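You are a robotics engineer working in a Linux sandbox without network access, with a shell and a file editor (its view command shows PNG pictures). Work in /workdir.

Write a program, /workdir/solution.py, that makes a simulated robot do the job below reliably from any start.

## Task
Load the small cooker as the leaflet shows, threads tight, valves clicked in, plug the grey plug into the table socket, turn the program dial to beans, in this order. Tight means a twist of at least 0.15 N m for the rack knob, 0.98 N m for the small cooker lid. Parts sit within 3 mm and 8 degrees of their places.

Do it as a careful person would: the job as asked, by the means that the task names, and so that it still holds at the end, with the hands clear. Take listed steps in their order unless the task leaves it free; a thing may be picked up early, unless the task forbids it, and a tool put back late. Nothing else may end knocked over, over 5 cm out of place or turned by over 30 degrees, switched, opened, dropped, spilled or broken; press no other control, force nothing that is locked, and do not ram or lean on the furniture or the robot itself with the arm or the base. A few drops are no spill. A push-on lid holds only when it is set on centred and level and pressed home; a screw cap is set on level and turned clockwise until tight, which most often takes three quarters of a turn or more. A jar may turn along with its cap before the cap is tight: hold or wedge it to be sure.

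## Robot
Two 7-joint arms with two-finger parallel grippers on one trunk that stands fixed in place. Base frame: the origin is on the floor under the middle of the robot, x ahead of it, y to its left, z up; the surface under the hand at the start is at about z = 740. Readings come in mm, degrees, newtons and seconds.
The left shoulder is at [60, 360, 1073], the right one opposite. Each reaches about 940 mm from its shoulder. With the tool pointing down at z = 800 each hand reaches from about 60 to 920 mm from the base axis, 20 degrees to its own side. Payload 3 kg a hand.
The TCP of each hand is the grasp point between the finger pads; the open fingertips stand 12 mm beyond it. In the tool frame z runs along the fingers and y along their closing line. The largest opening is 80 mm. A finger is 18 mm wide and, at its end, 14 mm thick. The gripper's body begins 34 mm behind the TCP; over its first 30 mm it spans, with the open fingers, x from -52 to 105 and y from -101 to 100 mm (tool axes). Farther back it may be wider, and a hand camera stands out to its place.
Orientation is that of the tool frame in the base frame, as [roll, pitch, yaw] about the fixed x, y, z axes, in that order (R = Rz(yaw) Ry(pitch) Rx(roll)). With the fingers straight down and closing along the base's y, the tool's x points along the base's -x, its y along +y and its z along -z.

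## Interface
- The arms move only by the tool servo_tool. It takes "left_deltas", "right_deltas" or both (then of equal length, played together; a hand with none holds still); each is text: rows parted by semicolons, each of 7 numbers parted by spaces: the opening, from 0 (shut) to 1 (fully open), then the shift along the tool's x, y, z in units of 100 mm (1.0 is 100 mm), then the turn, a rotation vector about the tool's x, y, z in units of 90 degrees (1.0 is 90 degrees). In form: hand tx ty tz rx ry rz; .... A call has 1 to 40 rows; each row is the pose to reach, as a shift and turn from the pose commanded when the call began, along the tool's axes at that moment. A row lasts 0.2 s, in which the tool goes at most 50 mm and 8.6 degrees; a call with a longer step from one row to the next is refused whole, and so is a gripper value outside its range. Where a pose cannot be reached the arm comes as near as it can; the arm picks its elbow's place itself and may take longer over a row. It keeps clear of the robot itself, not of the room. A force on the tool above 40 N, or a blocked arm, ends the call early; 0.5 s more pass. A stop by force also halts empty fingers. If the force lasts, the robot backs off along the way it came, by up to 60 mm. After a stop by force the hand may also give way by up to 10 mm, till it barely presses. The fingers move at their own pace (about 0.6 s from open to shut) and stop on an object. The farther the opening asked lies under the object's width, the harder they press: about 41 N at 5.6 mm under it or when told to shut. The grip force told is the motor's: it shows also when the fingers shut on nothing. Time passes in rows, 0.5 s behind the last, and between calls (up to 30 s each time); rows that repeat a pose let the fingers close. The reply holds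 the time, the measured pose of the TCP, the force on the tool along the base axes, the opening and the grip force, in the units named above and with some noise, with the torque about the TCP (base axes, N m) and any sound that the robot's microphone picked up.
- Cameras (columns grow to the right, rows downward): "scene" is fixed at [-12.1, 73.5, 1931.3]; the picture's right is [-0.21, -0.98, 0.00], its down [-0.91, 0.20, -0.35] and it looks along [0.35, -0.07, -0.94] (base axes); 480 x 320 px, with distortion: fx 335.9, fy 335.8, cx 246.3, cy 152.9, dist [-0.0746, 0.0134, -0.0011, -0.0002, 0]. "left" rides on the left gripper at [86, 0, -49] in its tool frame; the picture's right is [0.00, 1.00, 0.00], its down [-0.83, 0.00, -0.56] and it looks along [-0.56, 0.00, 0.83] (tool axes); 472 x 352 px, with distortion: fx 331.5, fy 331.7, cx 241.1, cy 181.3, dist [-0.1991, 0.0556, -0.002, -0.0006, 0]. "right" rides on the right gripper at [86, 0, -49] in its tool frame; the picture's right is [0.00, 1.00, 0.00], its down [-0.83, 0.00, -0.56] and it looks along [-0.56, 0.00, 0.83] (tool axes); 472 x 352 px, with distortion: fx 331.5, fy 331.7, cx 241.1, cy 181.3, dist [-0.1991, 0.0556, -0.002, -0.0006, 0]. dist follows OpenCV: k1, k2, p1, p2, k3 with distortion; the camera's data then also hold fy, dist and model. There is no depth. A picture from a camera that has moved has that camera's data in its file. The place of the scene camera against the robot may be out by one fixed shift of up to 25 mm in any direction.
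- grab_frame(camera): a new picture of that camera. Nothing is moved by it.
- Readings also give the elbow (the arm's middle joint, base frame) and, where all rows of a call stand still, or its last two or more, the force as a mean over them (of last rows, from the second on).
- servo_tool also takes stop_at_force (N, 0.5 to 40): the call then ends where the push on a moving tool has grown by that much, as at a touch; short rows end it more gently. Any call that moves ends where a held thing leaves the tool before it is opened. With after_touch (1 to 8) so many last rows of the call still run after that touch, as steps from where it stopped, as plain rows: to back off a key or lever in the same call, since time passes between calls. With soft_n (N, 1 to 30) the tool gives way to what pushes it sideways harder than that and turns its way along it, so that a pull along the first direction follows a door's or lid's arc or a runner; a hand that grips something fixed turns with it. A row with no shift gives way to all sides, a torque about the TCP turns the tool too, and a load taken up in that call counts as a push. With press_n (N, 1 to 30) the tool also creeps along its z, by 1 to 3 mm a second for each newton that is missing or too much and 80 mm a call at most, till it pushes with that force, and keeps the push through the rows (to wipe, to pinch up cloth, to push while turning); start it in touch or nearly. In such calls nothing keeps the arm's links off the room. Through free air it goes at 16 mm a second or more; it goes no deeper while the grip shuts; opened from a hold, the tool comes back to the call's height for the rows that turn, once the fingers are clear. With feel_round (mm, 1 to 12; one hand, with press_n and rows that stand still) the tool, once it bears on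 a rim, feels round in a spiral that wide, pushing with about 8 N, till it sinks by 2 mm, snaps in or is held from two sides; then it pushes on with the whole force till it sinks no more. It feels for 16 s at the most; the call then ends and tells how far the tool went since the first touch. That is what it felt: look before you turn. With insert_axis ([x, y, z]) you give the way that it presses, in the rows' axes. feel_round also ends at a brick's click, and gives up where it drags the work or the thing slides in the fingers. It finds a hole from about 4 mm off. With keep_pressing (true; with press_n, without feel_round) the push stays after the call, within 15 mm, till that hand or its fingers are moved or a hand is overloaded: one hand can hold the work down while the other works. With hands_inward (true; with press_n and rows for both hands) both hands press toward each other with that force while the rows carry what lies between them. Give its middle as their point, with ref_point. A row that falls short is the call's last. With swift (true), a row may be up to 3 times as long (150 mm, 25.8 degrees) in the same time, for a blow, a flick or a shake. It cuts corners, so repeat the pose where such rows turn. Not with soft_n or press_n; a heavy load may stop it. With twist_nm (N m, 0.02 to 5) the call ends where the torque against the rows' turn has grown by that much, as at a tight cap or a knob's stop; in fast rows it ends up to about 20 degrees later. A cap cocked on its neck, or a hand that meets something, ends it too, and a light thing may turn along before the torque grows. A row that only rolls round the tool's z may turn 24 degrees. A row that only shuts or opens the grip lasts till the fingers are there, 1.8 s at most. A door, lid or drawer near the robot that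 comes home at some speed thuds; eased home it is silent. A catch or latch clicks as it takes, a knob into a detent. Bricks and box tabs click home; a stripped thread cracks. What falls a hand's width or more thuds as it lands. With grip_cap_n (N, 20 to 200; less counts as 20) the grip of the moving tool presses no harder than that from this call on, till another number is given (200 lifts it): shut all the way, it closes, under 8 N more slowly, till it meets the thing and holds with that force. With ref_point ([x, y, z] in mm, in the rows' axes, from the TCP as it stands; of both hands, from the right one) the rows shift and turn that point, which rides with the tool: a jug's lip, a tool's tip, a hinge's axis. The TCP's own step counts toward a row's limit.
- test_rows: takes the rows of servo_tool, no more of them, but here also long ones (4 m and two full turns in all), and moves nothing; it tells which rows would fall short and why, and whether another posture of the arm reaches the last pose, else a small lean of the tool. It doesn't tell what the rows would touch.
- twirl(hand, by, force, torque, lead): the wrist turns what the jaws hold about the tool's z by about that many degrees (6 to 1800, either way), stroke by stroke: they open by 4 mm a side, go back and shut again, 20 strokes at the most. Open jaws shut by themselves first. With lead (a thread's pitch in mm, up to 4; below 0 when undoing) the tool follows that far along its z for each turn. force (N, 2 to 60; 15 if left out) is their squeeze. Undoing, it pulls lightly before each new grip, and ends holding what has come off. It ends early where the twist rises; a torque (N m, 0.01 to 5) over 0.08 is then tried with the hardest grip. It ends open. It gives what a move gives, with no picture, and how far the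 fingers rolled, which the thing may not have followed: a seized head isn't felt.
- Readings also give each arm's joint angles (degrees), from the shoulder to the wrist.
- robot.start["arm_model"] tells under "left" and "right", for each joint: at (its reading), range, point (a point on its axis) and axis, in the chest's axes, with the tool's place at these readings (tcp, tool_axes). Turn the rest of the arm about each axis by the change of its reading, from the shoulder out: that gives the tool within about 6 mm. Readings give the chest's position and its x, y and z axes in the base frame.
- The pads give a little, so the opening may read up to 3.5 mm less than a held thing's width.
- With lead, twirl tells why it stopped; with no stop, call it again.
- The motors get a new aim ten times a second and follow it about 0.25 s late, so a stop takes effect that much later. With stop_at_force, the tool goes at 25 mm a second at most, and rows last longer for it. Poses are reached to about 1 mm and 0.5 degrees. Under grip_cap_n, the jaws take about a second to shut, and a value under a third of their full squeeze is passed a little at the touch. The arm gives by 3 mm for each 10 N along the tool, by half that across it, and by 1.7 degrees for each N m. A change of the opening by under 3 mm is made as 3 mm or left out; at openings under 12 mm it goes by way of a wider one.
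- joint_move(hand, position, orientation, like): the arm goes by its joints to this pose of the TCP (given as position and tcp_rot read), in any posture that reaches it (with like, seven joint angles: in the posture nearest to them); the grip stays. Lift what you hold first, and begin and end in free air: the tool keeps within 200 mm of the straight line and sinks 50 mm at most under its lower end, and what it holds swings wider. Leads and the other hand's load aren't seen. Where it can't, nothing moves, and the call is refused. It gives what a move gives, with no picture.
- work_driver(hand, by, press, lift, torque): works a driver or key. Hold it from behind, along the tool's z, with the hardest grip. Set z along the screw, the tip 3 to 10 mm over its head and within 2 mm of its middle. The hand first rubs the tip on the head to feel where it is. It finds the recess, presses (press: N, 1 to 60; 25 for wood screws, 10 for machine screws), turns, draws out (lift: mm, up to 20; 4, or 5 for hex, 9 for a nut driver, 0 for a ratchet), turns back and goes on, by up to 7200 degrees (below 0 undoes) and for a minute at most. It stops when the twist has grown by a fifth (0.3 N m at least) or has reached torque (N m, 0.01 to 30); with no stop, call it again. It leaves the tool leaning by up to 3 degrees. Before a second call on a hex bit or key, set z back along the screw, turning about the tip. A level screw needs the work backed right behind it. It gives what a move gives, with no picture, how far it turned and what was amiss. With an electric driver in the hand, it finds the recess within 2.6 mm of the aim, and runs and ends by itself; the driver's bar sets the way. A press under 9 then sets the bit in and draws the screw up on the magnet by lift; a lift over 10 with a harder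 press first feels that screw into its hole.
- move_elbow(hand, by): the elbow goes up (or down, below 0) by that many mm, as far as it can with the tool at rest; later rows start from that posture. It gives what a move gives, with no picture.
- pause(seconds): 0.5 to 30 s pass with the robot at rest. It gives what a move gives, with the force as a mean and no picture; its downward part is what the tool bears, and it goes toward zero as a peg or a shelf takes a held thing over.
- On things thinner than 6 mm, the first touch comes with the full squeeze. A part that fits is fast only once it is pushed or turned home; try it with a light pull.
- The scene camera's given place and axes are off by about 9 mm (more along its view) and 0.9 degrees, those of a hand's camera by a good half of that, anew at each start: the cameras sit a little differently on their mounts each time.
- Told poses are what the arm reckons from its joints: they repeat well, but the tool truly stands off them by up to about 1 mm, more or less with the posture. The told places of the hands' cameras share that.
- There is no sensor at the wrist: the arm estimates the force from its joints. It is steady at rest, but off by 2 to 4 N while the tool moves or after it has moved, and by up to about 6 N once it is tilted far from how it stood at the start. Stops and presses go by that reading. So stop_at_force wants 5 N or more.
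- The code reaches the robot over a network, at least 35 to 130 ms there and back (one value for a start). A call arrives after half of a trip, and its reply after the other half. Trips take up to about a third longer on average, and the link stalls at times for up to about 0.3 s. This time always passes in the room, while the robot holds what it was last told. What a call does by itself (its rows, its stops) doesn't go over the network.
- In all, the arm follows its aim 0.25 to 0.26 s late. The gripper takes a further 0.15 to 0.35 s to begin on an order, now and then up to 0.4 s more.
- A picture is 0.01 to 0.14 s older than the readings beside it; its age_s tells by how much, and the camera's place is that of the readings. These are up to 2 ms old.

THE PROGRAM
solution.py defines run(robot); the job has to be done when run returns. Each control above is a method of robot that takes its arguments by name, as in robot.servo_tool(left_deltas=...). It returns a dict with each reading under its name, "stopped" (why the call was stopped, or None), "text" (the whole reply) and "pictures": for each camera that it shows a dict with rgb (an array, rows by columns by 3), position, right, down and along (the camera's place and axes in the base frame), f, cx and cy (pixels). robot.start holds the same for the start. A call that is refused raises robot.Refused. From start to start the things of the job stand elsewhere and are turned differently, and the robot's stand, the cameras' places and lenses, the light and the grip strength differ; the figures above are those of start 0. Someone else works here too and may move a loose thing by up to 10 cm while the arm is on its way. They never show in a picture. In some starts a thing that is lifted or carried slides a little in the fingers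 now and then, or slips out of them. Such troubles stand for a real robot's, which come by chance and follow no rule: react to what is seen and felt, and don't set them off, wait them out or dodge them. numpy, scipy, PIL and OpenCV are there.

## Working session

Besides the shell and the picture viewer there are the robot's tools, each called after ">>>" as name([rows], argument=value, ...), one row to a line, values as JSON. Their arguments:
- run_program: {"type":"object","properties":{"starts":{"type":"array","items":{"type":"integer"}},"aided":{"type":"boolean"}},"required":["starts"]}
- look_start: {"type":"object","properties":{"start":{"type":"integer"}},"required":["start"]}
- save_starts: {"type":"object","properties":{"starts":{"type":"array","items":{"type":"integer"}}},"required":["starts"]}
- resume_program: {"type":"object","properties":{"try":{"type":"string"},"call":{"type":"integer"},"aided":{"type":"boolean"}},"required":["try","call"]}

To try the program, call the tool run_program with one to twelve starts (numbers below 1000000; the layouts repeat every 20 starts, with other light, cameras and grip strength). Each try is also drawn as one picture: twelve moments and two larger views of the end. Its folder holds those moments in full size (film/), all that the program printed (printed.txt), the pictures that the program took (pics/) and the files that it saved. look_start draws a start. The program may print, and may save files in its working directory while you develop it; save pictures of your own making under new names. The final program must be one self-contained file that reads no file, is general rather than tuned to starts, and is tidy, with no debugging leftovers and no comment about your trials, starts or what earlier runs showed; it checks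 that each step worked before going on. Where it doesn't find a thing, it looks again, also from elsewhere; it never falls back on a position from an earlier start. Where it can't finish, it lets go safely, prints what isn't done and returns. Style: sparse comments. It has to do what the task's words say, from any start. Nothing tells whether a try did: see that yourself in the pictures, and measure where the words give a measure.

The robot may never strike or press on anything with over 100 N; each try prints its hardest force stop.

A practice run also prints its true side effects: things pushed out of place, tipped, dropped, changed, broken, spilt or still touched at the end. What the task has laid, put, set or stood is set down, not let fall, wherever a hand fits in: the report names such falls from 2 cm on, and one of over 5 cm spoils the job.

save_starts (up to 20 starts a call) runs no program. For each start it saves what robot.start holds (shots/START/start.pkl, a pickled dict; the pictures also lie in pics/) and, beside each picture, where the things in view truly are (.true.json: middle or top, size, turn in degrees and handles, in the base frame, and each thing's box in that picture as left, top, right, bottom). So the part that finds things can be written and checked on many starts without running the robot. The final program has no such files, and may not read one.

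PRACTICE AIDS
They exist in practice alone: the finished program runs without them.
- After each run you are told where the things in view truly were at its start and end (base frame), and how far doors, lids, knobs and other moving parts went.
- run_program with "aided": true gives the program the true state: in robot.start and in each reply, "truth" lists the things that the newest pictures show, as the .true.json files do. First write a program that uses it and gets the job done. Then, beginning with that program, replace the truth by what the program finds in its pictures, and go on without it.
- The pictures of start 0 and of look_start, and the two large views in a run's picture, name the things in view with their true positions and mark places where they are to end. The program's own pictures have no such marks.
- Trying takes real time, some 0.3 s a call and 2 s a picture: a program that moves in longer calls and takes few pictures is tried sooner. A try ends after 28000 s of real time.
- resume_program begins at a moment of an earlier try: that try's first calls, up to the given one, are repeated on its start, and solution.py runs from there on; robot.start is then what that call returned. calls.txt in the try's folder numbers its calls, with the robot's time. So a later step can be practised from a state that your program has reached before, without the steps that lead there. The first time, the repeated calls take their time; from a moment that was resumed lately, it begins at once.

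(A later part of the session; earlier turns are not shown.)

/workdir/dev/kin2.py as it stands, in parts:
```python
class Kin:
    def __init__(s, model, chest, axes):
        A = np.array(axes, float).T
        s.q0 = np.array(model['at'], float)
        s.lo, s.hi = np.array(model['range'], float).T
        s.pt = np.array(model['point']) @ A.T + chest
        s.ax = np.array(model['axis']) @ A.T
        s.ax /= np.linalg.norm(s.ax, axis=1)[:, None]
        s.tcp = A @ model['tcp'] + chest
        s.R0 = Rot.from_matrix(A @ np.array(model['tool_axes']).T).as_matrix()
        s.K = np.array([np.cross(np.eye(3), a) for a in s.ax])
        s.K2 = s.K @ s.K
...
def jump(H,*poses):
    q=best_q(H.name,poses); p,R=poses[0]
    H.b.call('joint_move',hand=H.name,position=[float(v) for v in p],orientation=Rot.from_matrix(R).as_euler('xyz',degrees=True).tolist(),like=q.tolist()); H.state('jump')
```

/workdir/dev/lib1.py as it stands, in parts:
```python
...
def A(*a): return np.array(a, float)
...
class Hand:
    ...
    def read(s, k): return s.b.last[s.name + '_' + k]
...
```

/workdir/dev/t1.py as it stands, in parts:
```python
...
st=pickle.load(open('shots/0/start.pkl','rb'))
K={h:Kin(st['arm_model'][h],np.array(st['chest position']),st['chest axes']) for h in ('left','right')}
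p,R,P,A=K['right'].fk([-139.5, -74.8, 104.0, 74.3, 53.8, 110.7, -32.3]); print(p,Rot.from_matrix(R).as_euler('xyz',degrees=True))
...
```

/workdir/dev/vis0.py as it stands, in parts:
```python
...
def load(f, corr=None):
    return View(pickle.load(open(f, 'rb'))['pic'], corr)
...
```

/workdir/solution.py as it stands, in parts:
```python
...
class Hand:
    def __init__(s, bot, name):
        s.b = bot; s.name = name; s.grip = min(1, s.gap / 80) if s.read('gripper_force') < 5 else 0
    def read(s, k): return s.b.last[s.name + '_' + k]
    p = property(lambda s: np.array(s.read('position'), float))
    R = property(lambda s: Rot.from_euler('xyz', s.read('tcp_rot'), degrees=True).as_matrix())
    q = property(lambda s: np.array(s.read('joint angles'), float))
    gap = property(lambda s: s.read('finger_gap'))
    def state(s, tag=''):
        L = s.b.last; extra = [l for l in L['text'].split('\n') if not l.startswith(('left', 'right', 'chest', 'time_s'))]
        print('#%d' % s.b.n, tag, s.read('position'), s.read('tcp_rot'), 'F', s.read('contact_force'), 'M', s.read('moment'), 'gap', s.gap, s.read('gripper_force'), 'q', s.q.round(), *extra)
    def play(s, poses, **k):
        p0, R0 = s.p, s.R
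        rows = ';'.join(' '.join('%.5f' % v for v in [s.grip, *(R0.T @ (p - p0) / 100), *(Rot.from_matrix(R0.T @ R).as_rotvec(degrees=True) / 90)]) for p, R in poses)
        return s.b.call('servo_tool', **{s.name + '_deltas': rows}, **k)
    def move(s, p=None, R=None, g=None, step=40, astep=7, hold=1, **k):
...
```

View /workdir/tmp/a.png

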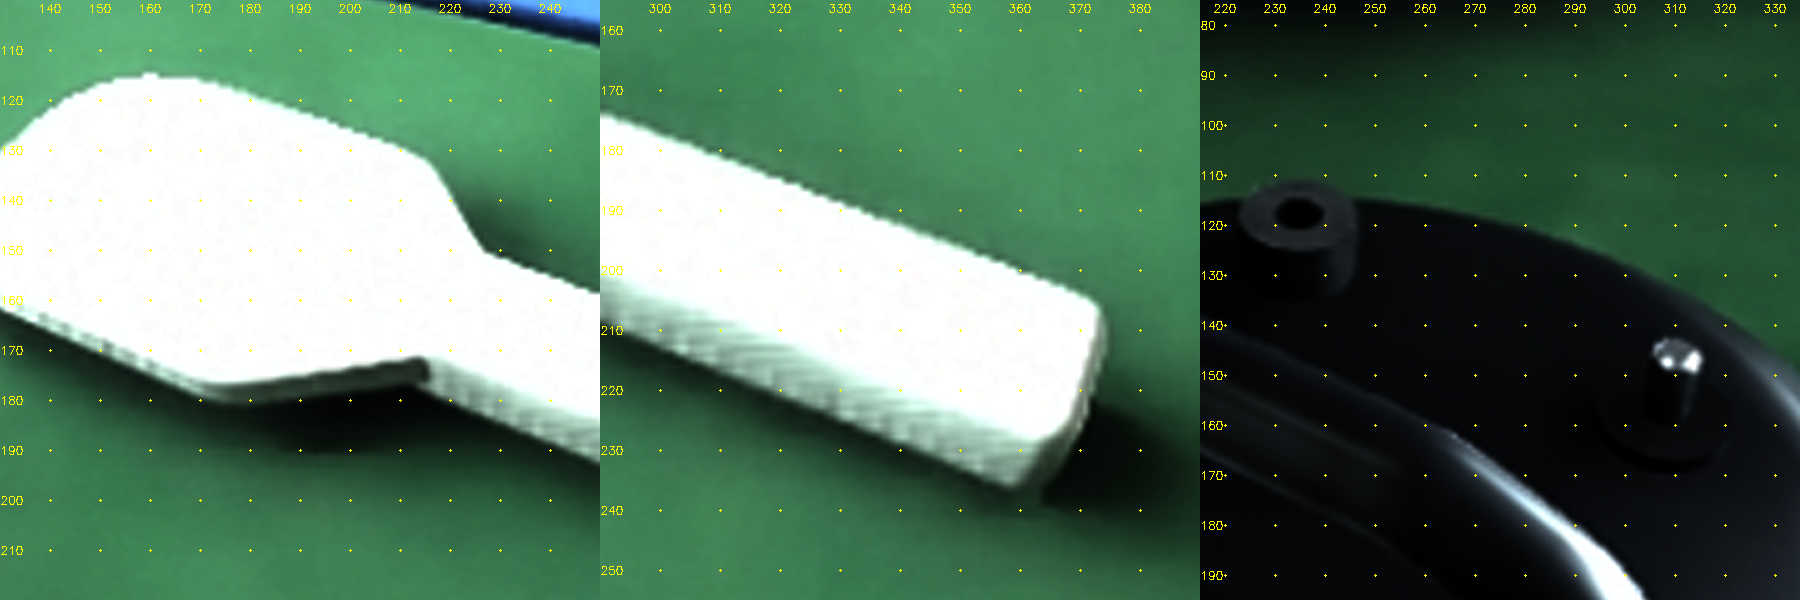

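```bash
cd /workdir
mkdir -p src; cat > src/a_geometry.py <<'E'
"""Loads the small cooker as its leaflet shows, plugs it in and sets its dial to beans.

Lengths are in mm and angles in degrees. A pose is a 4 x 4 matrix in the base frame. A part's own frame has
its origin in the middle of its foot and z pointing up when the part stands as it does in the cooker.
"""
import itertools

import cv2
import numpy as np
from scipy.optimize import least_squares
from scipy.spatial.transform import Rotation

TABLE = 740.0


class Failed(Exception):
    """A step did not work."""


def vec(*values):
    return np.array(values, float)


def norm(v):
    return np.linalg.norm(v, axis=-1)


def unit(v):
    return v / (norm(v)[..., None] + 1e-12)


def wrap(angle):
    return (angle + 180) % 360 - 180


def bearing(v):
    return np.degrees(np.arctan2(v[..., 1], v[..., 0]))


def shift(x=0.0, y=0.0, z=0.0):
    T = np.eye(4)
    T[:3, 3] = x, y, z
    return T


def turn(x=0.0, y=0.0, z=0.0):
    T = np.eye(4)
    T[:3, :3] = Rotation.from_rotvec([x, y, z], degrees=True).as_matrix()
    return T


def inverse(T):
    return np.linalg.inv(T)


def place_of(T):
    return T[:3, 3].copy()


def rotvec_of(T):
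    return Rotation.from_matrix(T[:3, :3]).as_rotvec(degrees=True)


def lean_of(T):
    return np.degrees(np.arccos(np.clip(T[2, 2], -1, 1)))


def carry(T, points):
    return points @ T[:3, :3].T + T[:3, 3]


def put_at(T, place):
    return shift(*(place - place_of(T))) @ T


def pointing(yaw=0.0, pitch=0.0):
    """Fingers down and the camera on the -x side, the fingers then swung towards +x by pitch, all turned by yaw."""
    return turn(z=yaw) @ turn(y=180 - pitch)


def between(A, B, step, angle, spin=0):
    """Poses after A up to B in even steps; spin adds whole turns about the upright."""
    rotation = Rotation.from_matrix(B[:3, :3] @ A[:3, :3].T)
    q = rotation.as_quat()
    yaw = wrap(2 * np.degrees(np.arctan2(q[2], q[3])))
    swing = rotvec_of(turn(z=-yaw) @ B @ inverse(A))
    yaw += 360 * spin
    way = place_of(B) - place_of(A)
    count = int(max(1, np.ceil(norm(way) / step), np.ceil(np.hypot(yaw, norm(swing)) / angle)))
    return [put_at(turn(z=yaw * f) @ turn(*swing * f) @ A, place_of(A) + way * f)
            for f in np.arange(1, count + 1) / count]


class Box:
    def __init__(self, x, y, z, frame=np.eye(4)):
        low, high = np.array([x, y, z], float).T
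        self.frame, self.half = frame @ shift(*(low + high) / 2), (high - low) / 2
        self.radius = norm(self.half)

    def distance(self, local):
        d = np.abs(local) - self.half
        return norm(np.maximum(d, 0)) + np.minimum(d.max(-1), 0)

    def skin(self, pitch):
        axes = [np.linspace(-h, h, int(np.ceil(2 * h / pitch)) + 1) for h in self.half]
        grid = np.stack(np.meshgrid(*axes), -1).reshape(-1, 3)
        return carry(self.frame, grid[self.distance(grid) > -1e-6])


class Tube:
    def __init__(self, outer, z, inner=None, frame=np.eye(4)):
        self.frame, self.outer, self.inner = frame @ shift(z=sum(z) / 2), outer, inner
        self.half = (z[1] - z[0]) / 2
        self.radius = np.hypot(outer, self.half)

    def distance(self, local):
        r = np.hypot(local[..., 0], local[..., 1])
        across = r - self.outer if self.inner is None else np.maximum(r - self.outer, self.inner - r)
        along = np.abs(local[..., 2]) - self.half
        return np.hypot(np.maximum(across, 0), np.maximum(along, 0)) + np.minimum(np.maximum(across, along), 0)

    def skin(self, pitch):
        a = np.linspace(0, 2 * np.pi, max(8, int(2 * np.pi * self.outer / pitch)), endpoint=False)
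        heights = np.linspace(-self.half, self.half, int(np.ceil(2 * self.half / pitch)) + 1)
        return carry(self.frame, np.vstack([np.c_[self.outer * np.cos(a), self.outer * np.sin(a), 0 * a + z]
                                            for z in heights]))


def both(half):
    return -half, half


# Places on the cooker (panel towards -x), on the lid (handle along x) and on the socket (face towards -x).
RIM = 185.0
CUP_HOLDER = turn(z=-62) @ shift(133.5, 0, 133) @ turn(z=90)
SPOON_HOLDER = turn(z=118) @ shift(134.5, 0, 130)
DIAL = shift(-120, 0, 87)
FLOAT_SEAT = shift(-41.2, 55.9, 55.3)
STEAM_PIN = shift(35, 56.6, 59.4)
LID_HANDLE = shift(0, -12.2, 81)

SHAPES = {
    'cooker': [Tube(115, (0, RIM), 93), Tube(100, (0, 60)), Box((-121, -100), both(54), (40, 162)),
               Box((110, 139), both(29), (166, 183), turn(z=65)), Box((110, 139), both(29), (166, 183), turn(z=-115)),
               Box((-25, 6), both(29), (-45, 0), SPOON_HOLDER), Box(both(24), (-16, 25), (-28, 0), CUP_HOLDER)],
    'dial': [Box((-23, 0), both(19), both(19), DIAL)],
    'leaflet': [Box((-98, 100), both(231), (0, 159)), Box((100, 200), both(900), (0, 900)),
                Box((0, 90), both(213), (0, 332), shift(-99, 0, 160) @ turn(y=36))],
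    'socket': [Box((0, 50), both(44), (0, 91))],
    'block': [Box(both(18), both(18), (0, 16))],
    'pot': [Tube(93, (0, 140), 90), Tube(100, (137, 140), 90)],
    'rack': [Tube(71, (0, 17)), Tube(6, (0, 100)), Tube(3, (100, 112))],
    'bean pan': [Tube(82, (0, 42), 79), Tube(82, (0, 26)), Tube(13, (0, 42))],
    'rice pan': [Tube(82, (0, 42), 79), Tube(82, (0, 26)), Tube(13, (0, 42))],
    'knob': [Tube(15, (0, 22))],
    'lid': [Tube(115, (0, 28)), Tube(103, (0, 40)), Tube(88, (0, 47)), Box(both(72), both(11), (-40, 11), LID_HANDLE),
            Tube(11, (-12, 0), None, FLOAT_SEAT), Tube(4, (-15, 0), None, STEAM_PIN)],
    'steam valve': [Tube(13.5, (0, 24))],
    'float valve': [Tube(3.5, (0, 10)), Tube(7, (10, 24))],
    'drip cup': [Box(both(20), both(12), (0, 42))],
    'spoon': [Box(both(2), both(25), (0, 66)), Box(both(7), both(9), (66, 170))],
    'plug': [Box((-27, 0), both(13.5), (0, 24)), Box((0, 21), both(7), (2, 19)), Box((-42, -27), both(6), (6, 18))],
}

HAND = np.vstack([solid.skin(pitch) for solid, pitch in [
    (Box(both(18), both(93), (-40, -34)), 12), (Box(both(22), both(101), (-70, -43)), 14),
    (Box(both(31), both(101), (-100, -80)), 20), (Box(both(30), both(90), (-145, -107)), 22),
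    (Box((72, 104), both(14), (-84, -49)), 14), (Box((30, 88), both(15), (-100, -72)), 20),
    (Box((-52, -27), both(15), (-82, -47)), 13), (Tube(46, (-280, -107)), 25)]])
FINGER = np.vstack([Box(both(9), (0, 14), (-8, 12)).skin(7), Box(both(10), (3, 20), (-18, -12)).skin(9),
                    Box(both(11), (5, 26), (-34, -22)).skin(11)])


def hand_points(gap):
    finger = FINGER + vec(0, gap / 2, 0)
    return np.vstack([HAND, finger, finger * vec(1, -1, 1)])


def part_points(name):
    return np.vstack([solid.skin(max(6, solid.radius / 6)) for solid in SHAPES[name]])


class World(dict):
    """The poses of the things found so far, by name."""

    def room(self, points, skip=(), floor=0.0, far=60.0):
        """The least distance, up to far, from each set of points to the things and to the table less floor."""
        least = np.minimum(points[..., 2].min(-1) - TABLE + floor, far)
        low, high = points.min(-2), points.max(-2)
        for name, T in self.items():
            for solid in SHAPES[name] if name not in skip else ():
                frame = T @ solid.frame
                middle = frame[:3, 3]
                near = norm(np.clip(middle, low, high) - middle) - solid.radius < least
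                if near.any():
                    local = (points[near] - middle) @ frame[:3, :3]
                    least[near] = np.minimum(least[near], solid.distance(local).min(-1))
        return least

    def room_at(self, poses, points, skip=(), floor=0.0):
        poses = np.array(poses)
        chunks = np.array_split(poses, len(poses) // 200 + 1)
        return np.concatenate([self.room(points @ c[:, :3, :3].transpose(0, 2, 1) + c[:, None, :3, 3], skip, floor)
                               for c in chunks])
E
```

```text
(no output)
```

```bash
cd /workdir; cat > src/b_arm.py <<'E'


class Chain:
    """The kinematics of one arm, for many postures at once."""

    def __init__(self, model, chest, chest_axes):
        axes = np.array(chest_axes, float).T
        self.zero = np.array(model['at'], float)
        self.low, self.high = np.array(model['range'], float).T
        self.points = np.array(model['point']) @ axes.T + chest
        self.axes = unit(np.array(model['axis']) @ axes.T)
        self.cross = np.array([np.cross(np.eye(3), a) for a in self.axes])
        self.tcp = axes @ model['tcp'] + chest
        self.tool = Rotation.from_matrix(axes @ np.array(model['tool_axes']).T).as_matrix()

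    def forward(self, q):
        angles = np.radians(q - self.zero)[..., None, None]
        R, t = np.tile(np.eye(3), (len(q), 1, 1)), np.zeros((len(q), 3))
        points, axes = [], []
        for i, K in enumerate(self.cross):
            points.append(R @ self.points[i] + t)
            axes.append(R @ self.axes[i])
            R = R @ (np.eye(3) + np.sin(angles[:, i]) * K + (1 - np.cos(angles[:, i])) * (K @ K))
            t = points[-1] - R @ self.points[i]
        return R @ self.tcp + t, R @ self.tool, np.stack(points, 1), np.stack(axes, 1)

    def solve(self, goals, q, rounds):
        for _ in range(rounds):
            place, R, points, axes = self.forward(q)
            off = Rotation.from_matrix(goals[..., :3, :3] @ R.transpose(0, 2, 1)).as_rotvec()
            error = np.hstack([goals[..., :3, 3] - place, 300 * off])
            miss = norm(error)
            if miss.max() < 1:
                break
            J = np.concatenate([np.cross(axes, place[:, None] - points), 300 * axes], 2).transpose(0, 2, 1)
            error *= np.minimum(1, 150 / (miss + 1e-9))[:, None]
            free = np.ones_like(q)
            for _ in range(2):
                Jf = J * free[:, None]
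                pull = np.linalg.solve(Jf @ Jf.transpose(0, 2, 1) + 300 * np.eye(6), error[..., None])
                step = np.degrees((Jf * pull).sum(1))
                free *= ~((q <= self.low) & (step < 0) | (q >= self.high) & (step > 0))
            q = np.clip(q + step, self.low, self.high)
        return q, miss

    def seeds(self, goals):
        """A few postures to start from for each goal, elbow up."""
        heading = bearing(goals[:, :3, 3] - self.points[0]) * np.sign(self.axes[0, 2])
        middle = (self.low[6] + self.high[6]) / 2
        kinds = [(0, 0, 0, 110, 0, 70, middle + roll) for roll in (-110, 0, 110)]
        kinds += [(-35 * side, 25, 30 * side, 110, -70 * side * flip, 90, middle + roll)
                  for side in (-1, 1) for flip in (-1, 1) for roll in (-80, 80)]
        q = np.tile(np.array(kinds, float), (len(goals), 1, 1))
        q[..., 0] += heading[:, None]
        return q

    def strain(self, q, world):
        """How awkward the postures are: near a joint's end, stretched out, or with a link near a thing."""
        margin = np.minimum(q - self.low, self.high - q)
        _, _, points, axes = self.forward(q)
        elbow, wrist = points[:, 3], points[:, 5]
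        links = [wrist + axes[:, 5] * s for s in (-60, 0, 60)] + [wrist + (elbow - wrist) * f for f in (.3, .6, 1)]
        room = world.room(np.stack(links, 1), far=130) - 70
        return ((12 / (margin + 2)) ** 2).sum(1) + (np.maximum(0, 50 - q[:, 3]) / 10) ** 2 \
            + (np.maximum(0, 40 - room) / 10) ** 3 + np.maximum(0, 1200 - elbow[:, 2]) / 100

    def track(self, q, paths, world):
        """The worst strain met when each posture follows its own row of poses."""
        worst = np.zeros(len(q))
        for i in range(paths.shape[-3]):
            q, miss = self.solve(paths[..., i, :, :], q, 7)
            worst = np.maximum(worst, self.strain(q, world) + 1000 * (miss > 3))
        return worst

    def best_postures(self, paths, world):
        """For each row of poses, the best posture to begin it in and the strain of following it."""
        seeds = self.seeds(paths[:, 0])
        paths = np.repeat(paths, seeds.shape[1], 0)
        q, miss = self.solve(paths[:, 0], seeds.reshape(-1, 7), 22)
        strain, found = np.full(len(q), 1e4), miss < 3
        if found.any():
            strain[found] = self.track(q[found], paths[found], world)
        strain = strain.reshape(seeds.shape[:2])
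        return q.reshape(seeds.shape)[np.arange(len(seeds)), strain.argmin(1)], strain.min(1)


def stations(poses, step=130, angle=30):
    return [poses[0]] + [T for A, B in zip(poses, poses[1:]) for T in between(A, B, step, angle)]


def padded(paths):
    longest = max(map(len, paths))
    return np.array([path + path[-1:] * (longest - len(path)) for path in paths])


class Link:
    """The robot and its latest readings."""

    def __init__(self, robot):
        self.robot, self.readings = robot, dict(robot.start)

    def call(self, control, **arguments):
        try:
            reply = getattr(self.robot, control)(**arguments)
        except self.robot.Refused as refusal:
            raise Failed('%s was refused: %s' % (control, refusal))
        self.readings.update(reply)
        return reply


class Arm:
    EASY = 12

    def __init__(self, link, side, world):
        self.link, self.side, self.world = link, side, world
        start = link.readings
        self.chain = Chain(start['arm_model'][side], vec(*start['chest position']), start['chest axes'])
        self.opening = self.gap
        self.load, self.in_hand = None, None

    def reading(self, name):
        return np.array(self.link.readings['%s_%s' % (self.side, name)], float)

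    @property
    def pose(self):
        T = shift(*self.reading('position'))
        T[:3, :3] = Rotation.from_euler('xyz', self.reading('tcp_rot'), degrees=True).as_matrix()
        return T

    @property
    def gap(self):
        return float(self.reading('finger_gap'))

    @property
    def load_pose(self):
        return self.pose @ self.in_hand

    def rows(self, poses):
        back = inverse(self.pose)
        rows = [[self.opening / 80, *place_of(back @ T) / 100, *rotvec_of(back @ T) / 90] for T in poses]
        return {self.side + '_deltas': ';'.join(' '.join('%.5f' % v for v in row) for row in rows)}

    def play(self, poses, **options):
        for i in range(0, len(poses), 40):
            reply = self.link.call('servo_tool', **self.rows(poses[i:i + 40]), **options)
            if reply['stopped']:
                break
        return reply

    def line(self, goal, step=30, angle=7, **options):
        return self.play(between(self.pose, goal, step, angle) + [goal], **options)

    def off(self, goal):
        return norm(place_of(goal) - place_of(self.pose)) + 2 * norm(rotvec_of(inverse(self.pose) @ goal))

    def go(self, goal, step=30):
        reply = self.line(goal, step)
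        if not reply['stopped'] and self.off(goal) > .6:
            reply = self.line(goal, step)
        if reply['stopped'] or self.off(goal) > 5:
            raise Failed('the %s hand did not get there (%s)' % (self.side, reply['stopped'] or 'out of reach'))

    def touch(self, way, force=7, step=3, **options):
        """Moves by up to way; tells whether it met something."""
        return bool(self.line(shift(*way) @ self.pose, step, stop_at_force=force, **options)['stopped'])

    def jaws(self, opening, **options):
        self.opening = float(np.clip(opening, 0, 80))
        return self.play([self.pose] * 3, **options)

    def points(self):
        points = hand_points(max(self.gap, self.opening))
        return np.vstack([points, carry(self.in_hand, part_points(self.load))]) if self.load else points

    def routes(self, goal):
        """The ways to goal that keep clear of the things, lowest first, each as rise, crossing and descent."""
        start, points = self.pose, self.points()
        needed = min(25, self.world.room_at([start, goal], points).min() - 2)
        top = max(start[2, 3], goal[2, 3])
        for height, spin in itertools.product([0, *np.arange(top, max(top + 1, 1300), 40)], (0, -1, 1)):
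            A, B = (shift(z=max(0, height - T[2, 3])) @ T for T in (start, goal))
            if abs(wrap(bearing(B[:3, 1]) - bearing(A[:3, 1])) + 360 * spin) < 310:
                legs = between(start, A, 45, 8), between(A, B, 45, 8, spin), between(B, goal, 45, 8)
                fine = stations([start] + sum(legs, []), 23, 8)
                if self.world.room_at(fine, points).min() >= needed:
                    yield legs

    def travel(self, goal, then=()):
        """Goes to goal through free air, arriving in a posture from which the poses then can be followed."""
        routes = list(itertools.islice(self.routes(goal), 6))
        if not routes:
            raise Failed('no free way for the %s hand' % self.side)
        onward = stations([goal, *then])
        paths = padded([sum(legs, [])[2::3] + onward for legs in routes])
        strain = self.chain.track(np.tile(self.reading('joint angles'), (len(paths), 1)), paths, self.world)
        best = self.chain.best_postures(np.array([onward]), self.world)[1][0]
        lengths = np.array([len(sum(legs, [])) for legs in routes])
        choice = np.argmin(strain + .1 * lengths)
        if strain[choice] < best + self.EASY or self.load and strain[choice] < 1000:
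            rise, crossing, descent = routes[choice]
            reply = self.play(rise + crossing[:1] * 0 + crossing + descent + [goal])
            if reply['stopped']:
                raise Failed('the %s hand was stopped on its way (%s)' % (self.side, reply['stopped']))
            if self.off(goal) < 10:
                return self.go(goal)
        self.refold(goal, onward)

    def refold(self, goal, onward):
        """Changes the posture by a joint move, high above the things."""
        A, B = (self.aloft(T) for T in (self.pose, goal))
        self.line(A, 45)
        like = self.chain.best_postures(np.array([stations([B, goal])[:-1] + onward]), self.world)[0][0]
        self.link.call('joint_move', hand=self.side, position=place_of(B).tolist(), like=like.tolist(),
                       orientation=Rotation.from_matrix(B[:3, :3]).as_euler('xyz', degrees=True).tolist())
        self.go(goal, 45)

    def aloft(self, T):
        place = place_of(T)
        return put_at(T, vec(min(place[0], 520), place[1], max(place[2], 1130)))
E
cat > dev/hooks.py <<'E'


# ---------------- dev hooks
import pickle, time
np.set_printoptions(precision=1, suppress=True, linewidth=200)
NAMES = {'small cooker': 'cooker', 'small inner pot': 'pot', 'pan rack': 'rack', 'rack knob': 'knob', 'small cooker lid': 'lid', 'rice spoon': 'spoon', 'grey plug': 'plug', 'table socket': 'socket', 'pin block': 'block', 'program dial': 'dial'}
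TRUTH = {}; LOG = []; NCALL = [0]; VERB = [False]; DEV = {}
def note_truth(reply):
    for t in reply.get('truth') or []: TRUTH[NAMES.get(t['name'], t['name'])] = t
def true_pose(name):
    t = TRUTH[name]; c = vec(*t['centre']); yaw = t.get('yaw', 0); foot = shift(c[0], c[1], t.get('foot_top_z', [0])[0])
    lying = turn(y=-90)
    if name == 'cooker': return shift(2, 2) @ foot
    if name == 'dial': return true_pose('cooker')
    if name in ('leaflet', 'block'): return shift(c[0], c[1], TABLE)
    if name == 'socket': return shift(c[0] - 11.5, c[1], TABLE)
    if name == 'plug': return foot @ turn(z=yaw + 90) @ shift(7.5)
    if name == 'spoon' and t['tilt'] > 60: return shift(*c) @ turn(z=yaw + 90) @ lying @ shift(z=-85)
    if name == 'float valve' and t['tilt'] > 60: return shift(*c) @ turn(z=yaw + 180) @ lying @ shift(z=-12)
    return foot @ turn(z=yaw)
_call = Link.call
def call(self, control, **a):
    NCALL[0] += 1; before = {s: self.readings[s + '_joint angles'] for s in ('left', 'right')}
    r = _call(self, control, **a); note_truth(r)
    side = a.get('hand') or a.get('camera') or ('left' if 'left_deltas' in a else 'right')
    if control != 'grab_frame':
        LOG.append((control, side, a, before.get(side), r.get(side + '_joint angles')))
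        extra = [l for l in r['text'].split('\n') if l and not l.startswith(('left', 'right', 'chest', 'time_s'))]
        if side + '_position' in r: DEV['log'].write('#%d t%.0f %s %s %s p%s r%s F%s M%s gap %s q%s %s\n' % (NCALL[0], r['time_s'], control[:6], side[0], {k: v for k, v in a.items() if not k.endswith('deltas') and k not in ('hand', 'position', 'orientation', 'like')} or '', r[side + '_position'], r[side + '_tcp_rot'], r[side + '_contact_force'], r[side + '_moment'], r[side + '_finger_gap'], np.round(r[side + '_joint angles']).astype(int).tolist(), ' | '.join(extra)))
        else: DEV['log'].write('#%d %s %s\n' % (NCALL[0], control, r['text']))
        DEV['log'].flush()
    return r
Link.call = call
DEV['log'] = open('log.txt', 'w')
def say(*a):
    print(*a, file=DEV['log'], flush=True)
def snap(arm, name, *things):
    o = arm.link.call('grab_frame', camera=arm.side); pic = o['pictures'][arm.side]; name = '%03d_%s' % (NCALL[0], name)
    pickle.dump(dict(pic=pic, pose=arm.pose, gap=arm.gap, truth=o.get('truth'), side=arm.side), open(name + '.pkl', 'wb')); cv2.imwrite(name + '.png', pic['rgb'][..., ::-1])
    for t in o.get('truth') or []:
        if NAMES.get(t['name'], t['name']) in things: say('    TRUTH', name, t['name'], t['centre'], t.get('yaw'), t.get('tilt'), t.get('foot_top_z'), t.get('now', ''))
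E
cat > dev/build.sh <<'E'
#!/bin/bash
cd /workdir; cat src/[a-z]_*.py "$@" > solution.py; python -m py_compile solution.py && wc -l solution.py
E
chmod +x dev/build.sh
```

```text
(no output)
```

```bash
cd /workdir; cat > src/d_plan.py <<'E'


class Grip:
    """A way to hold a part: the tool's pose in the part's frame, the opening before it and the width held."""

    def __init__(self, tool, opening, width, cost=0.0):
        self.tool, self.opening, self.width, self.cost = tool, opening, width, cost


def upright(height, opening, width, pitches=(0,), yaws=(0,)):
    return [Grip(shift(z=height) @ pointing(yaw, pitch), opening, width, abs(pitch) / 15)
            for yaw in yaws for pitch in pitches]


def lying(length, opening, width):
    """Grips on a part that lies with its x up, leaning so that they also serve once it stands."""
    return [Grip(shift(9.3, 0, length) @ pointing(yaw, pitch), opening, width, cost)
            for yaw, pitch, cost in [(180, 55, 0), (180, 65, 2), (0, -62, 0), (0, -70, 2)]]


LEANS = (0, 15, -15, 25, -25, -35)
GRIPS = {
    'pot': [Grip(shift(0, 92, 127) @ pointing(yaw), 40, 3) for yaw in (0, 180)],
    'rack': upright(105, 50, 10.6),
    'bean pan': upright(45.5, 55, 24.6),
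    'rice pan': upright(45.5, 55, 24.6),
    'knob': upright(17, 50, 28, LEANS),
    'lid': [Grip(LID_HANDLE @ shift(z=3) @ pointing(yaw), 55, 17.6) for yaw in (0, 180)],
    'steam valve': upright(18, 48, 25, LEANS),
    'float valve': lying(22, 32, 13),
    'drip cup': upright(40, 58, 38, (0, 20, -20, 30, -30, 40, -40), (90, -90)),
    'spoon': lying(105, 36, 16),
    'plug': [Grip(shift(-16, 0, 18) @ pointing(yaw, pitch), 48, 26, cost)
             for yaw, pitch, cost in [(180, -35, 0), (0, 25, 3)]],
}
ROUND = [turn(z=a) for a in range(0, 360, 15)]
SYMMETRY = {'lid': [turn()], 'plug': [turn()], 'drip cup': [turn(), turn(z=180)], 'spoon': [turn(), turn(z=180)]}


def backed(T, distance):
    return T @ shift(z=-distance)


def raised(T, height):
    return shift(z=height) @ T


def crowding(room):
    return (np.maximum(0, 16 - room) / 4) ** 2 + 1000 * (room < 1)


class Plan:
    """The arm and grip for moving a part, with the tool's poses where it takes and leaves it."""

    def __init__(self, cost, arm, grip, take, leave):
        self.cost, self.arm, self.grip, self.take, self.leave = cost, arm, grip, take, leave

    def path(self):
        height = max(self.take[2, 3], self.leave[2, 3]) + 70
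        return [backed(self.take, 70), self.take, raised(self.take, height - self.take[2, 3]),
                raised(self.leave, height - self.leave[2, 3]), self.leave]


def tool_costs(world, arm, name, poses, gap, way):
    """What it costs to bring the tool to each of the poses from way(pose)."""
    points = hand_points(gap)
    room = np.minimum(world.room_at(poses, points, [name], floor=15),
                      world.room_at([way(T, 30) for T in poses], points, [name]))
    cost = crowding(room)
    free = np.flatnonzero(cost < 1000)
    if len(free):
        paths = np.array([[way(poses[i], 70), poses[i]] for i in free])
        cost[free] += arm.chain.best_postures(paths, world)[1]
    return cost


def make_plan(world, arms, name, goals, grips):
    """The cheapest way to bring a part from where it is to one of the goals, or None."""
    starts = [world[name] @ S for S in SYMMETRY.get(name, ROUND)]
    starts = [T for T in starts if lean_of(T) < 45 or T[2, 0] > .99 or T[2, 0] == max(S[2, 0] for S in starts)]
    plans = []
    for arm, grip in itertools.product(arms, grips):
        takes, leaves = ([T @ grip.tool for T in poses] for poses in (starts, goals))
        cost = tool_costs(world, arm, name, takes, grip.opening, backed)[:, None]
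        if cost.min() < 1000:
            cost = cost + tool_costs(world, arm, name, leaves, grip.width + 10, raised) + grip.cost
            cost += np.array([[norm(rotvec_of(inverse(A) @ B)) for B in leaves] for A in takes]) / 90
            for i, j in zip(*np.unravel_index(np.argsort(cost, None)[:4], cost.shape)):
                plans.append(Plan(cost[i, j], arm, grip, takes[i], leaves[j]))
    plans = sorted((plan for plan in plans if plan.cost < 1000), key=lambda plan: plan.cost)[:16]
    for arm in arms:
        own = [plan for plan in plans if plan.arm is arm]
        if own:
            strain = arm.chain.best_postures(padded([stations(plan.path()) for plan in own]), world)[1]
            for plan, extra in zip(own, strain):
                plan.cost += min(extra, 40)
    return min(plans, key=lambda plan: plan.cost, default=None)
E
cat > dev/offline.py <<'E'
import os,sys,glob,json,pickle,time
os.chdir('/workdir/tmp')
exec(''.join(open(f).read() for f in sorted(glob.glob('/workdir/src/[a-z]_*.py')))+open('/workdir/dev/hooks.py').read())
class Fake:
    def __init__(s,n):
        s.start=pickle.load(open(f'/workdir/shots/{n}/start.pkl','rb'))
def layout(n):
    TRUTH.clear()
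    for f in glob.glob(f'/workdir/shots/{n}/**/*.true.json',recursive=True):
        d=json.load(open(f)); note_truth({'truth':d if isinstance(d,list) else d.get('things',d)})
    for f in glob.glob(f'/workdir/runs/009_start{n}/[LR]_*.pkl'): note_truth(pickle.load(open(f,'rb')))
    w=World({k:true_pose(k) for k in TRUTH if k in SHAPES}); c=w['cooker']; w['dial']=c
    w.setdefault('leaflet',c@shift(288)); w.setdefault('socket',c@shift(190.5,-420)); w.setdefault('block',c@shift(-220,-35))
    link=Link(Fake(n)); return w,[Arm(link,s,w) for s in ('left','right')]
def describe(T):
    z=T[:3,2]; return 'p%s tilt %.0f to az %.0f, cam az %.0f z%.1f'%(place_of(T).round(),180-lean_of(T),bearing(z),bearing(T[:3,0]),T[2,0])
E
cat > dev/t9.py <<'E'
exec(open('/workdir/dev/offline.py').read())
for n in map(int,sys.argv[1:]):
    w,arms=layout(n); c=w['cooker']; print('start',n,place_of(c))
    lid=c@shift(z=182)@turn(z=-90)
    goals={'pot':c@shift(z=72),'rack':c@shift(z=65),'bean pan':c@shift(z=123),'rice pan':c@shift(z=123),'knob':c@shift(z=163),'lid':lid,'steam valve':lid@STEAM_PIN@shift(z=-12),'float valve':lid@FLOAT_SEAT@shift(z=-10),'drip cup':c@CUP_HOLDER@shift(z=-20),'spoon':c@SPOON_HOLDER@shift(z=-45),'plug':w['socket']@shift(0,0,35)}
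    for name,g in goals.items():
        if name not in w: continue
        t=time.time(); grips=GRIPS[name][:1] if name=='knob' else GRIPS[name]
        p=make_plan(w,arms,name,[g@S for S in SYMMETRY.get(name,ROUND)],grips)
        print('  %-11s %.1fs'%(name,time.time()-t),p and '%s c%.1f  %s -> %s'%(p.arm.side,p.cost,describe(p.take),describe(p.leave)))
        w[name]=g if name not in ('pot','rack','bean pan','rice pan') else c@shift(z={'pot':60,'rack':63,'bean pan':79,'rice pan':121}[name])
E
python dev/t9.py 1 5 14
```

```text
start 1 [540. -24. 740.]
  pot         0.6s left c12.6  p[702. 282. 867.] tilt 0 to az -63, cam az 117 z-0.0 -> p[620.  22. 939.] tilt 0 to az -60, cam az 120 z-0.0
  rack        0.4s right c9.4  p[376. 206. 845.] tilt 0 to az 99, cam az -81 z-0.0 -> p[540. -24. 910.] tilt 0 to az 105, cam az -75 z-0.0
  bean pan    0.2s left c11.8  p[642. 493. 786.] tilt 0 to az -41, cam az 139 z-0.0 -> p[540. -24. 908.] tilt 0 to az -45, cam az 135 z-0.0
  rice pan    0.2s left c15.3  p[372. 478. 786.] tilt 0 to az -96, cam az 84 z-0.0 -> p[540. -24. 908.] tilt 0 to az -90, cam az 90 z-0.0
  knob        0.4s right c4.7  p[278. 325. 757.] tilt 0 to az 119, cam az -61 z-0.0 -> p[540. -24. 920.] tilt 0 to az 120, cam az -60 z-0.0
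  lid         0.1s left c1.8  p[ 401. -316.  824.] tilt 0 to az -1, cam az 179 z-0.0 -> p[ 528.  -24. 1006.] tilt 0 to az -90, cam az 90 z-0.0
  steam valve 0.5s None
  float valve 0.0s None
  drip cup    0.6s right c18.2  p[351.  31. 780.] tilt 40 to az 10, cam az 10 z0.6 -> p[ 603. -142.  893.] tilt 40 to az 118, cam az 118 z0.6
  spoon       0.2s right c2.3  p[ 453. -548.  756.] tilt 28 to az 32, cam az -148 z-0.5 -> p[472. 103. 930.] tilt 62 to az -62, cam az -62 z0.9
  plug        0.1s right c13.6  p[ 626. -444.  758.] tilt 35 to az -0, cam az -0 z0.6 -> p[ 714. -444.  793.] tilt 35 to az -0, cam az -0 z0.6
start 5 [640. -24. 740.]
  pot         0.4s left c12.6  p[674. 200. 867.] tilt 0 to az -58, cam az 122 z-0.0 -> p[560. -70. 939.] tilt 0 to az -60, cam az 120 z-0.0
  rack        0.3s left c9.5  p[537. 251. 845.] tilt 0 to az -66, cam az 114 z-0.0 -> p[640. -24. 910.] tilt 0 to az -60, cam az 120 z-0.0
  bean pan    0.2s left c11.8  p[681. 486. 786.] tilt 0 to az -42, cam az 138 z-0.0 -> p[640. -24. 908.] tilt 0 to az -45, cam az 135 z-0.0
  rice pan    0.2s left c13.0  p[409. 499. 786.] tilt 0 to az -37, cam az 143 z-0.0 -> p[640. -24. 908.] tilt 0 to az -30, cam az 150 z-0.0
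  knob        0.4s right c4.5  p[459. 124. 757.] tilt 0 to az -5, cam az 175 z-0.0 -> p[640. -24. 920.] tilt 0 to az 0, cam az 180 z-0.0
  lid         0.1s right c0.9  p[ 480. -337.  824.] tilt 0 to az 101, cam az -79 z-0.0 -> p[ 628.  -24. 1006.] tilt 0 to az 90, cam az -90 z-0.0
  steam valve 1.4s right c11.8  p[474.  44. 758.] tilt 25 to az 0, cam az -180 z-0.4 -> p[697. -59. 987.] tilt 25 to az 0, cam az 180 z-0.4
  float valve 0.4s left c14.7  p[ 379. -130.  756.] tilt 35 to az 68, cam az 68 z0.6 -> p[698.  26. 989.] tilt 55 to az -105, cam az 75 z-0.8
  drip cup    0.7s right c9.9  p[382. 110. 780.] tilt 30 to az 113, cam az -67 z-0.5 -> p[ 703. -142.  893.] tilt 30 to az 118, cam az -62 z-0.5
  spoon       0.2s right c2.4  p[ 549. -529.  756.] tilt 28 to az 8, cam az -172 z-0.5 -> p[572. 103. 930.] tilt 62 to az -62, cam az -62 z0.9
  plug        0.1s right c13.9  p[ 726. -444.  758.] tilt 35 to az -0, cam az -0 z0.6 -> p[ 814. -444.  793.] tilt 35 to az -0, cam az -0 z0.6
start 14 [490. -74. 740.]
  pot         0.6s left c12.6  p[654. 228. 867.] tilt 0 to az -63, cam az 117 z-0.0 -> p[570. -28. 939.] tilt 0 to az -60, cam az 120 z-0.0
  rack        0.4s right c9.5  p[278. 114. 845.] tilt 0 to az 117, cam az -63 z-0.0 -> p[490. -74. 910.] tilt 0 to az 120, cam az -60 z-0.0
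  bean pan    0.2s left c12.1  p[488. 426. 786.] tilt 0 to az -49, cam az 131 z-0.0 -> p[490. -74. 908.] tilt 0 to az -45, cam az 135 z-0.0
  rice pan    0.2s left c56.4  p[280. 431. 786.] tilt 0 to az -125, cam az 55 z-0.0 -> p[490. -74. 908.] tilt 0 to az -120, cam az 60 z-0.0
  knob        0.1s None
  lid         0.1s right c27.2  p[ 353. -410.  824.] tilt 0 to az 90, cam az -90 z-0.0 -> p[ 478.  -74. 1006.] tilt 0 to az 90, cam az -90 z-0.0
  steam valve 1.9s right c6.2  p[252. 225. 758.] tilt 0 to az 113, cam az -67 z-0.0 -> p[ 547. -109.  987.] tilt 0 to az 120, cam az -60 z-0.0
  float valve 0.1s None
  drip cup    0.5s right c12.6  p[ 371. -254.  780.] tilt 30 to az 90, cam az 90 z0.5 -> p[ 553. -192.  893.] tilt 30 to az 118, cam az 118 z0.5
  spoon       0.2s right c3.3  p[ 377. -582.  756.] tilt 28 to az 3, cam az -177 z-0.5 -> p[422.  53. 930.] tilt 62 to az -62, cam az -62 z0.9
  plug        0.1s right c13.6  p[ 576. -494.  758.] tilt 35 to az -0, cam az -0 z0.6 -> p[ 664. -494.  793.] tilt 35 to az -0, cam az -0 z0.6
```

```bash
cd /workdir; python - <<'E'
import re
s=open('src/d_plan.py').read()
s=s.replace("""    return [Grip(shift(z=height) @ pointing(yaw, pitch), opening, width, abs(pitch) / 15)
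            for yaw in yaws for pitch in pitches]""","""    return [Grip(shift(z=height + max(0, abs(pitch) - 35) * .3) @ pointing(yaw, pitch), opening, width, abs(pitch) / 15)
            for yaw in yaws for pitch in pitches]""")
s=s.replace("LEANS = (0, 15, -15, 25, -25, -35)","LEANS = (0, 15, -15, 28, -30, -45, -55)")
s=s.replace("""    cost = crowding(room)
""","""    across = np.array([T[1, 3] for T in poses]) * (-1 if arm.side == 'left' else 1)
    cost = crowding(room) + np.maximum(0, across) / 40
""")
open('src/d_plan.py','w').write(s)
E
cat > dev/x1.py <<'E'
class X:
    def __init__(s, robot):
        note_truth(robot.start); s.link = Link(robot); s.world = World()
        s.arms = s.L, s.R = [Arm(s.link, k, s.world) for k in ('left', 'right')]
        s.sync(); c = s.c = s.world['cooker']
        s.world.update(dial=c, leaflet=c @ shift(288), socket=c @ shift(190.5, -420), block=c @ shift(-220, -35))
        s.L.travel(shift(350, 80, 1130) @ pointing(0, -20)); snap(s.L, 'over'); s.sync()
        for a in s.arms: s.park(a)
    def sync(s):
        for k in TRUTH:
            if k in SHAPES: s.world[k] = true_pose(k)
    def park(s, a):
        k = 1 if a.side == 'left' else -1
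        a.travel(shift(330, 620 * k, 1150) @ pointing(45 * k))
    def take(s, name, goals, grips=None, arms=None, **k):
        p = make_plan(s.world, arms or s.arms, name, goals, grips or GRIPS[name]); a = p.arm
        say('PLAN', name, a.side, p.cost, place_of(p.take), place_of(p.leave), 180 - lean_of(p.take))
        o = s.L if a is s.R else s.R
        if abs(o.pose[1, 3]) < 600: s.park(o)
        a.opening = p.grip.opening
        a.travel(backed(p.take, 70), p.path()[1:]); snap(a, name[:5] + '_hover', name)
        a.go(backed(p.take, 20)); a.line(p.take, 5, stop_at_force=10); a.jaws(0, **k); snap(a, name[:5] + '_shut', name)
        a.in_hand = inverse(p.grip.tool); a.load = name; del s.world[name]
        a.line(backed(p.take, 60), 20); snap(a, name[:5] + '_lift', name)
        return p, a
    def let_go(s, a, opening, back=60, up=False):
        a.jaws(opening); name = a.load; s.world[name] = a.load_pose; a.load = None
        a.line(raised(a.pose, back) if up else backed(a.pose, back), 20); snap(a, name[:5] + '_done', name, 'cooker')
    def spins(s, name, T): return [T @ S for S in SYMMETRY.get(name, ROUND)]
    def drop(s, name, z, over, opening):
        p, a = s.take(name, s.spins(name, s.c @ shift(z=z)))
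        a.travel(raised(p.leave, over), [p.leave]); snap(a, name[:5] + '_over', name)
        a.line(raised(p.leave, 12), 10); a.touch([0, 0, -20], 8); s.let_go(a, opening, 90)
        s.world[name] = s.c @ shift(z={'pot': 60, 'rack': 63, 'bean pan': 79, 'rice pan': 121}[name])
    def knob(s):
        p, a = s.take('knob', s.spins('knob', s.c @ shift(z=163)), GRIPS['knob'][:1])
        a.travel(raised(p.leave, 45), [p.leave]); snap(a, 'knob_over', 'knob', 'rack')
        a.go(raised(p.leave, 16)); a.touch([0, 0, -18], 6, 2); snap(a, 'knob_on', 'knob', 'rack')
        for i in range(3):
            o = s.link.call('twirl', hand=a.side, by=900, force=20, torque=.25, lead=1); a.opening = a.gap; snap(a, 'knob_tw', 'knob', 'rack', 'rice pan')
            if o['stopped']: break
        s.let_go(a, 50)
    def lid(s, yaw=-54):
        p, a = s.take('lid', [s.c @ shift(z=186) @ turn(z=yaw)])
        a.travel(raised(p.leave, 30), [p.leave, turn(z=-60) @ shift(*-place_of(p.leave)) @ p.leave][:1]); snap(a, 'lid_over', 'lid')
        a.touch([0, 0, -40], 14); snap(a, 'lid_on', 'lid')
        for i in range(10):
            c = shift(*place_of(s.c)); T = a.pose
            rows = [c @ turn(z=-2.5 * (j + 1)) @ inverse(c) @ T for j in range(6)]
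            o = a.play(rows + rows[-1:] * 2, press_n=8, twist_nm=1.3); snap(a, 'lid_tw', 'lid', 'cooker')
            if o['stopped'] or abs(a.reading('moment')[2]) > 1.2: break
        s.let_go(a, 55); s.world['lid'] = true_pose('lid'); s.world['cooker'] = s.c = true_pose('cooker')
    def push(s, a, way, force, feel=3):
        return a.play([a.pose] * 5, press_n=force, feel_round=feel, insert_axis=(a.pose[:3, :3].T @ vec(*way)).tolist())
    def valve(s, name, seat, depth):
        p, a = s.take(name, s.spins(name, s.world['lid'] @ seat @ shift(z=-depth)))
        a.travel(raised(p.leave, 40), [p.leave]); snap(a, name[:5] + '_over', name, 'lid')
        a.go(raised(p.leave, depth + 4)); snap(a, name[:5] + '_near', name); a.touch([0, 0, -depth - 6], 6, 2); snap(a, name[:5] + '_touch', name)
        s.push(a, [0, 0, -1], 22); snap(a, name[:5] + '_in', name)
        s.let_go(a, p.grip.width + 14, up=True)
    def holder(s, name, goal, depth, **k):
        p, a = s.take(name, s.spins(name, goal @ shift(z=-depth)), **k)
        a.travel(raised(p.leave, depth + 30), [p.leave]); snap(a, name[:5] + '_over', name)
        a.go(raised(p.leave, depth + 5)); snap(a, name[:5] + '_near', name); a.touch([0, 0, -depth - 30], 6, 3); snap(a, name[:5] + '_touch', name)
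        s.let_go(a, p.grip.width + 14)
    def plug(s):
        p, a = s.take('plug', [s.world['socket'] @ shift(0, 0, 34.8)])
        a.travel(shift(-45) @ p.leave, [p.leave]); snap(a, 'plug_over', 'plug')
        a.go(shift(-24) @ p.leave); snap(a, 'plug_near', 'plug'); a.touch([26, 0, 0], 7, 2); snap(a, 'plug_touch', 'plug')
        s.push(a, [1, 0, 0], 30); snap(a, 'plug_in', 'plug'); s.let_go(a, 45)
    def dial(s):
        a = s.R; D = s.c @ DIAL
        def tool(roll, back=0): return D @ turn(x=roll) @ shift(-20 - back) @ pointing(180, -75)
        a.opening = 55; a.travel(tool(0, 50), [tool(-45), tool(45)]); snap(a, 'dial0', 'dial')
        for r0, by, g in [(-30, 70, 55), (-45, 90, 40), (-45, 55, 55)]:
            a.opening = g; a.go(tool(r0, 25)); a.line(tool(r0), 5, stop_at_force=8); a.jaws(0, grip_cap_n=20); snap(a, 'dial_shut', 'dial')
            for j in range(0, by, 10):
                o = a.play([tool(r0 + j + k) for k in (4, 7, 10, 10, 10)], twist_nm=.5); snap(a, 'dial', 'dial')
                if o['stopped']: break
            a.jaws(g); a.line(shift(-25) @ a.pose, 10); snap(a, 'dial_open', 'dial')
def run(robot):
    x = X(robot); key = tuple(place_of(x.c)[:2].astype(int)) + (int(TRUTH['pot']['centre'][0]),)
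    try:
        if key == (640, -24, 752):   # 5
            for a in [('pot', 72, 135, 30), ('rack', 65, 150, 40), ('bean pan', 123, 90, 50), ('rice pan', 123, 90, 50)]: x.drop(*a)
            x.knob()
        if key == (590, -74, 680):   # 2
            x.lid(); x.valve('steam valve', STEAM_PIN, 12); x.valve('float valve', FLOAT_SEAT, 10)
        if key == (540, -24, 636):   # 15
            x.holder('spoon', x.c @ SPOON_HOLDER, 45); x.holder('drip cup', x.c @ CUP_HOLDER, 20, grip_cap_n=25)
        if key == (590, 26, 632):   # 19
            x.plug()
        if key == (590, -124, 685):   # 16
            x.dial()
    finally:
        pickle.dump(LOG, open('calls.pkl', 'wb'))
E
dev/build.sh dev/hooks.py dev/x1.py; python dev/t9.py 1 2 | cut -c1-200
```

```text
658 solution.py
start 1 [540. -24. 740.]
  pot         0.6s left c12.6  p[702. 282. 867.] tilt 0 to az -63, cam az 117 z-0.0 -> p[620.  22. 939.] tilt 0 to az -60, cam az 120 z-0.0
  rack        0.4s left c12.0  p[376. 206. 845.] tilt 0 to az 24, cam az -156 z-0.0 -> p[540. -24. 910.] tilt 0 to az 30, cam az -150 z-0.0
  bean pan    0.2s left c12.4  p[642. 493. 786.] tilt 0 to az -41, cam az 139 z-0.0 -> p[540. -24. 908.] tilt 0 to az -45, cam az 135 z-0.0
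  rice pan    0.2s left c15.9  p[372. 478. 786.] tilt 0 to az -96, cam az 84 z-0.0 -> p[540. -24. 908.] tilt 0 to az -90, cam az 90 z-0.0
  knob        0.4s right c12.8  p[278. 325. 757.] tilt 0 to az 119, cam az -61 z-0.0 -> p[540. -24. 920.] tilt 0 to az 120, cam az -60 z-0.0
  lid         0.1s right c4.3  p[ 401. -316.  824.] tilt 0 to az 179, cam az -1 z-0.0 -> p[ 528.  -24. 1006.] tilt 0 to az 90, cam az -90 z-0.0
  steam valve 0.6s None
  float valve 0.0s None
  drip cup    0.6s right c22.7  p[351.  31. 782.] tilt 40 to az 10, cam az -170 z-0.6 -> p[ 603. -142.  894.] tilt 40 to az 118, cam az -62 z-0.6
  spoon       0.2s right c4.8  p[ 453. -548.  756.] tilt 28 to az 32, cam az -148 z-0.5 -> p[472. 103. 930.] tilt 62 to az -62, cam az -62 z0.9
  plug        0.1s right c13.6  p[ 626. -444.  758.] tilt 35 to az -0, cam az -0 z0.6 -> p[ 714. -444.  793.] tilt 35 to az -0, cam az -0 z0.6
start 2 [590. -74. 740.]
  pot         0.6s left c12.6  p[730. 266. 867.] tilt 0 to az -33, cam az 147 z-0.0 -> p[636.   6. 939.] tilt 0 to az -30, cam az 150 z-0.0
  rack        0.3s left c11.6  p[451. 198. 845.] tilt 0 to az -75, cam az 105 z-0.0 -> p[590. -74. 910.] tilt 0 to az -75, cam az 105 z-0.0
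  bean pan    0.2s left c13.6  p[759. 440. 786.] tilt 0 to az -42, cam az 138 z-0.0 -> p[590. -74. 908.] tilt 0 to az -45, cam az 135 z-0.0
  rice pan    0.2s left c15.8  p[403. 422. 786.] tilt 0 to az -104, cam az 76 z-0.0 -> p[590. -74. 908.] tilt 0 to az -105, cam az 75 z-0.0
  knob        0.4s right c7.3  p[320. 111. 757.] tilt 0 to az 126, cam az -54 z-0.0 -> p[590. -74. 920.] tilt 0 to az 120, cam az -60 z-0.0
  lid         0.1s right c1.9  p[ 420. -404.  824.] tilt 0 to az 85, cam az -95 z-0.0 -> p[ 578.  -74. 1006.] tilt 0 to az 90, cam az -90 z-0.0
  steam valve 2.2s right c6.6  p[ 325. -224.  764.] tilt 55 to az 133, cam az 133 z0.8 -> p[ 647. -109.  993.] tilt 55 to az 135, cam az 135 z0.8
  float valve 0.5s left c22.6  p[ 405. -244.  756.] tilt 35 to az -35, cam az -35 z0.6 -> p[652. -26. 989.] tilt 55 to az -135, cam az 45 z-0.8
  drip cup    0.7s right c13.0  p[421.  45. 780.] tilt 30 to az -28, cam az 152 z-0.5 -> p[ 653. -192.  893.] tilt 30 to az 118, cam az -62 z-0.5
  spoon       0.2s right c3.6  p[ 542. -588.  756.] tilt 28 to az -6, cam az 174 z-0.5 -> p[522.  53. 930.] tilt 62 to az -62, cam az -62 z0.9
  plug        0.1s right c13.6  p[ 676. -494.  758.] tilt 35 to az -0, cam az -0 z0.6 -> p[ 764. -494.  793.] tilt 35 to az -0, cam az -0 z0.6
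```

```bash
cd /workdir; python - <<'E'
s=open('src/d_plan.py').read()
s=s.replace("""def crowding(room):
    return (np.maximum(0, 16 - room) / 4) ** 2 + 1000 * (room < 1)
""","""def crowding(room):
    return (np.maximum(0, 14 - room) / 5) ** 2 + 1000 * (room < 1)
""").replace("abs(pitch) / 15)","abs(pitch) / 10)")
open('src/d_plan.py','w').write(s)
E
dev/build.sh dev/hooks.py dev/x1.py
```

```text
658 solution.py
```

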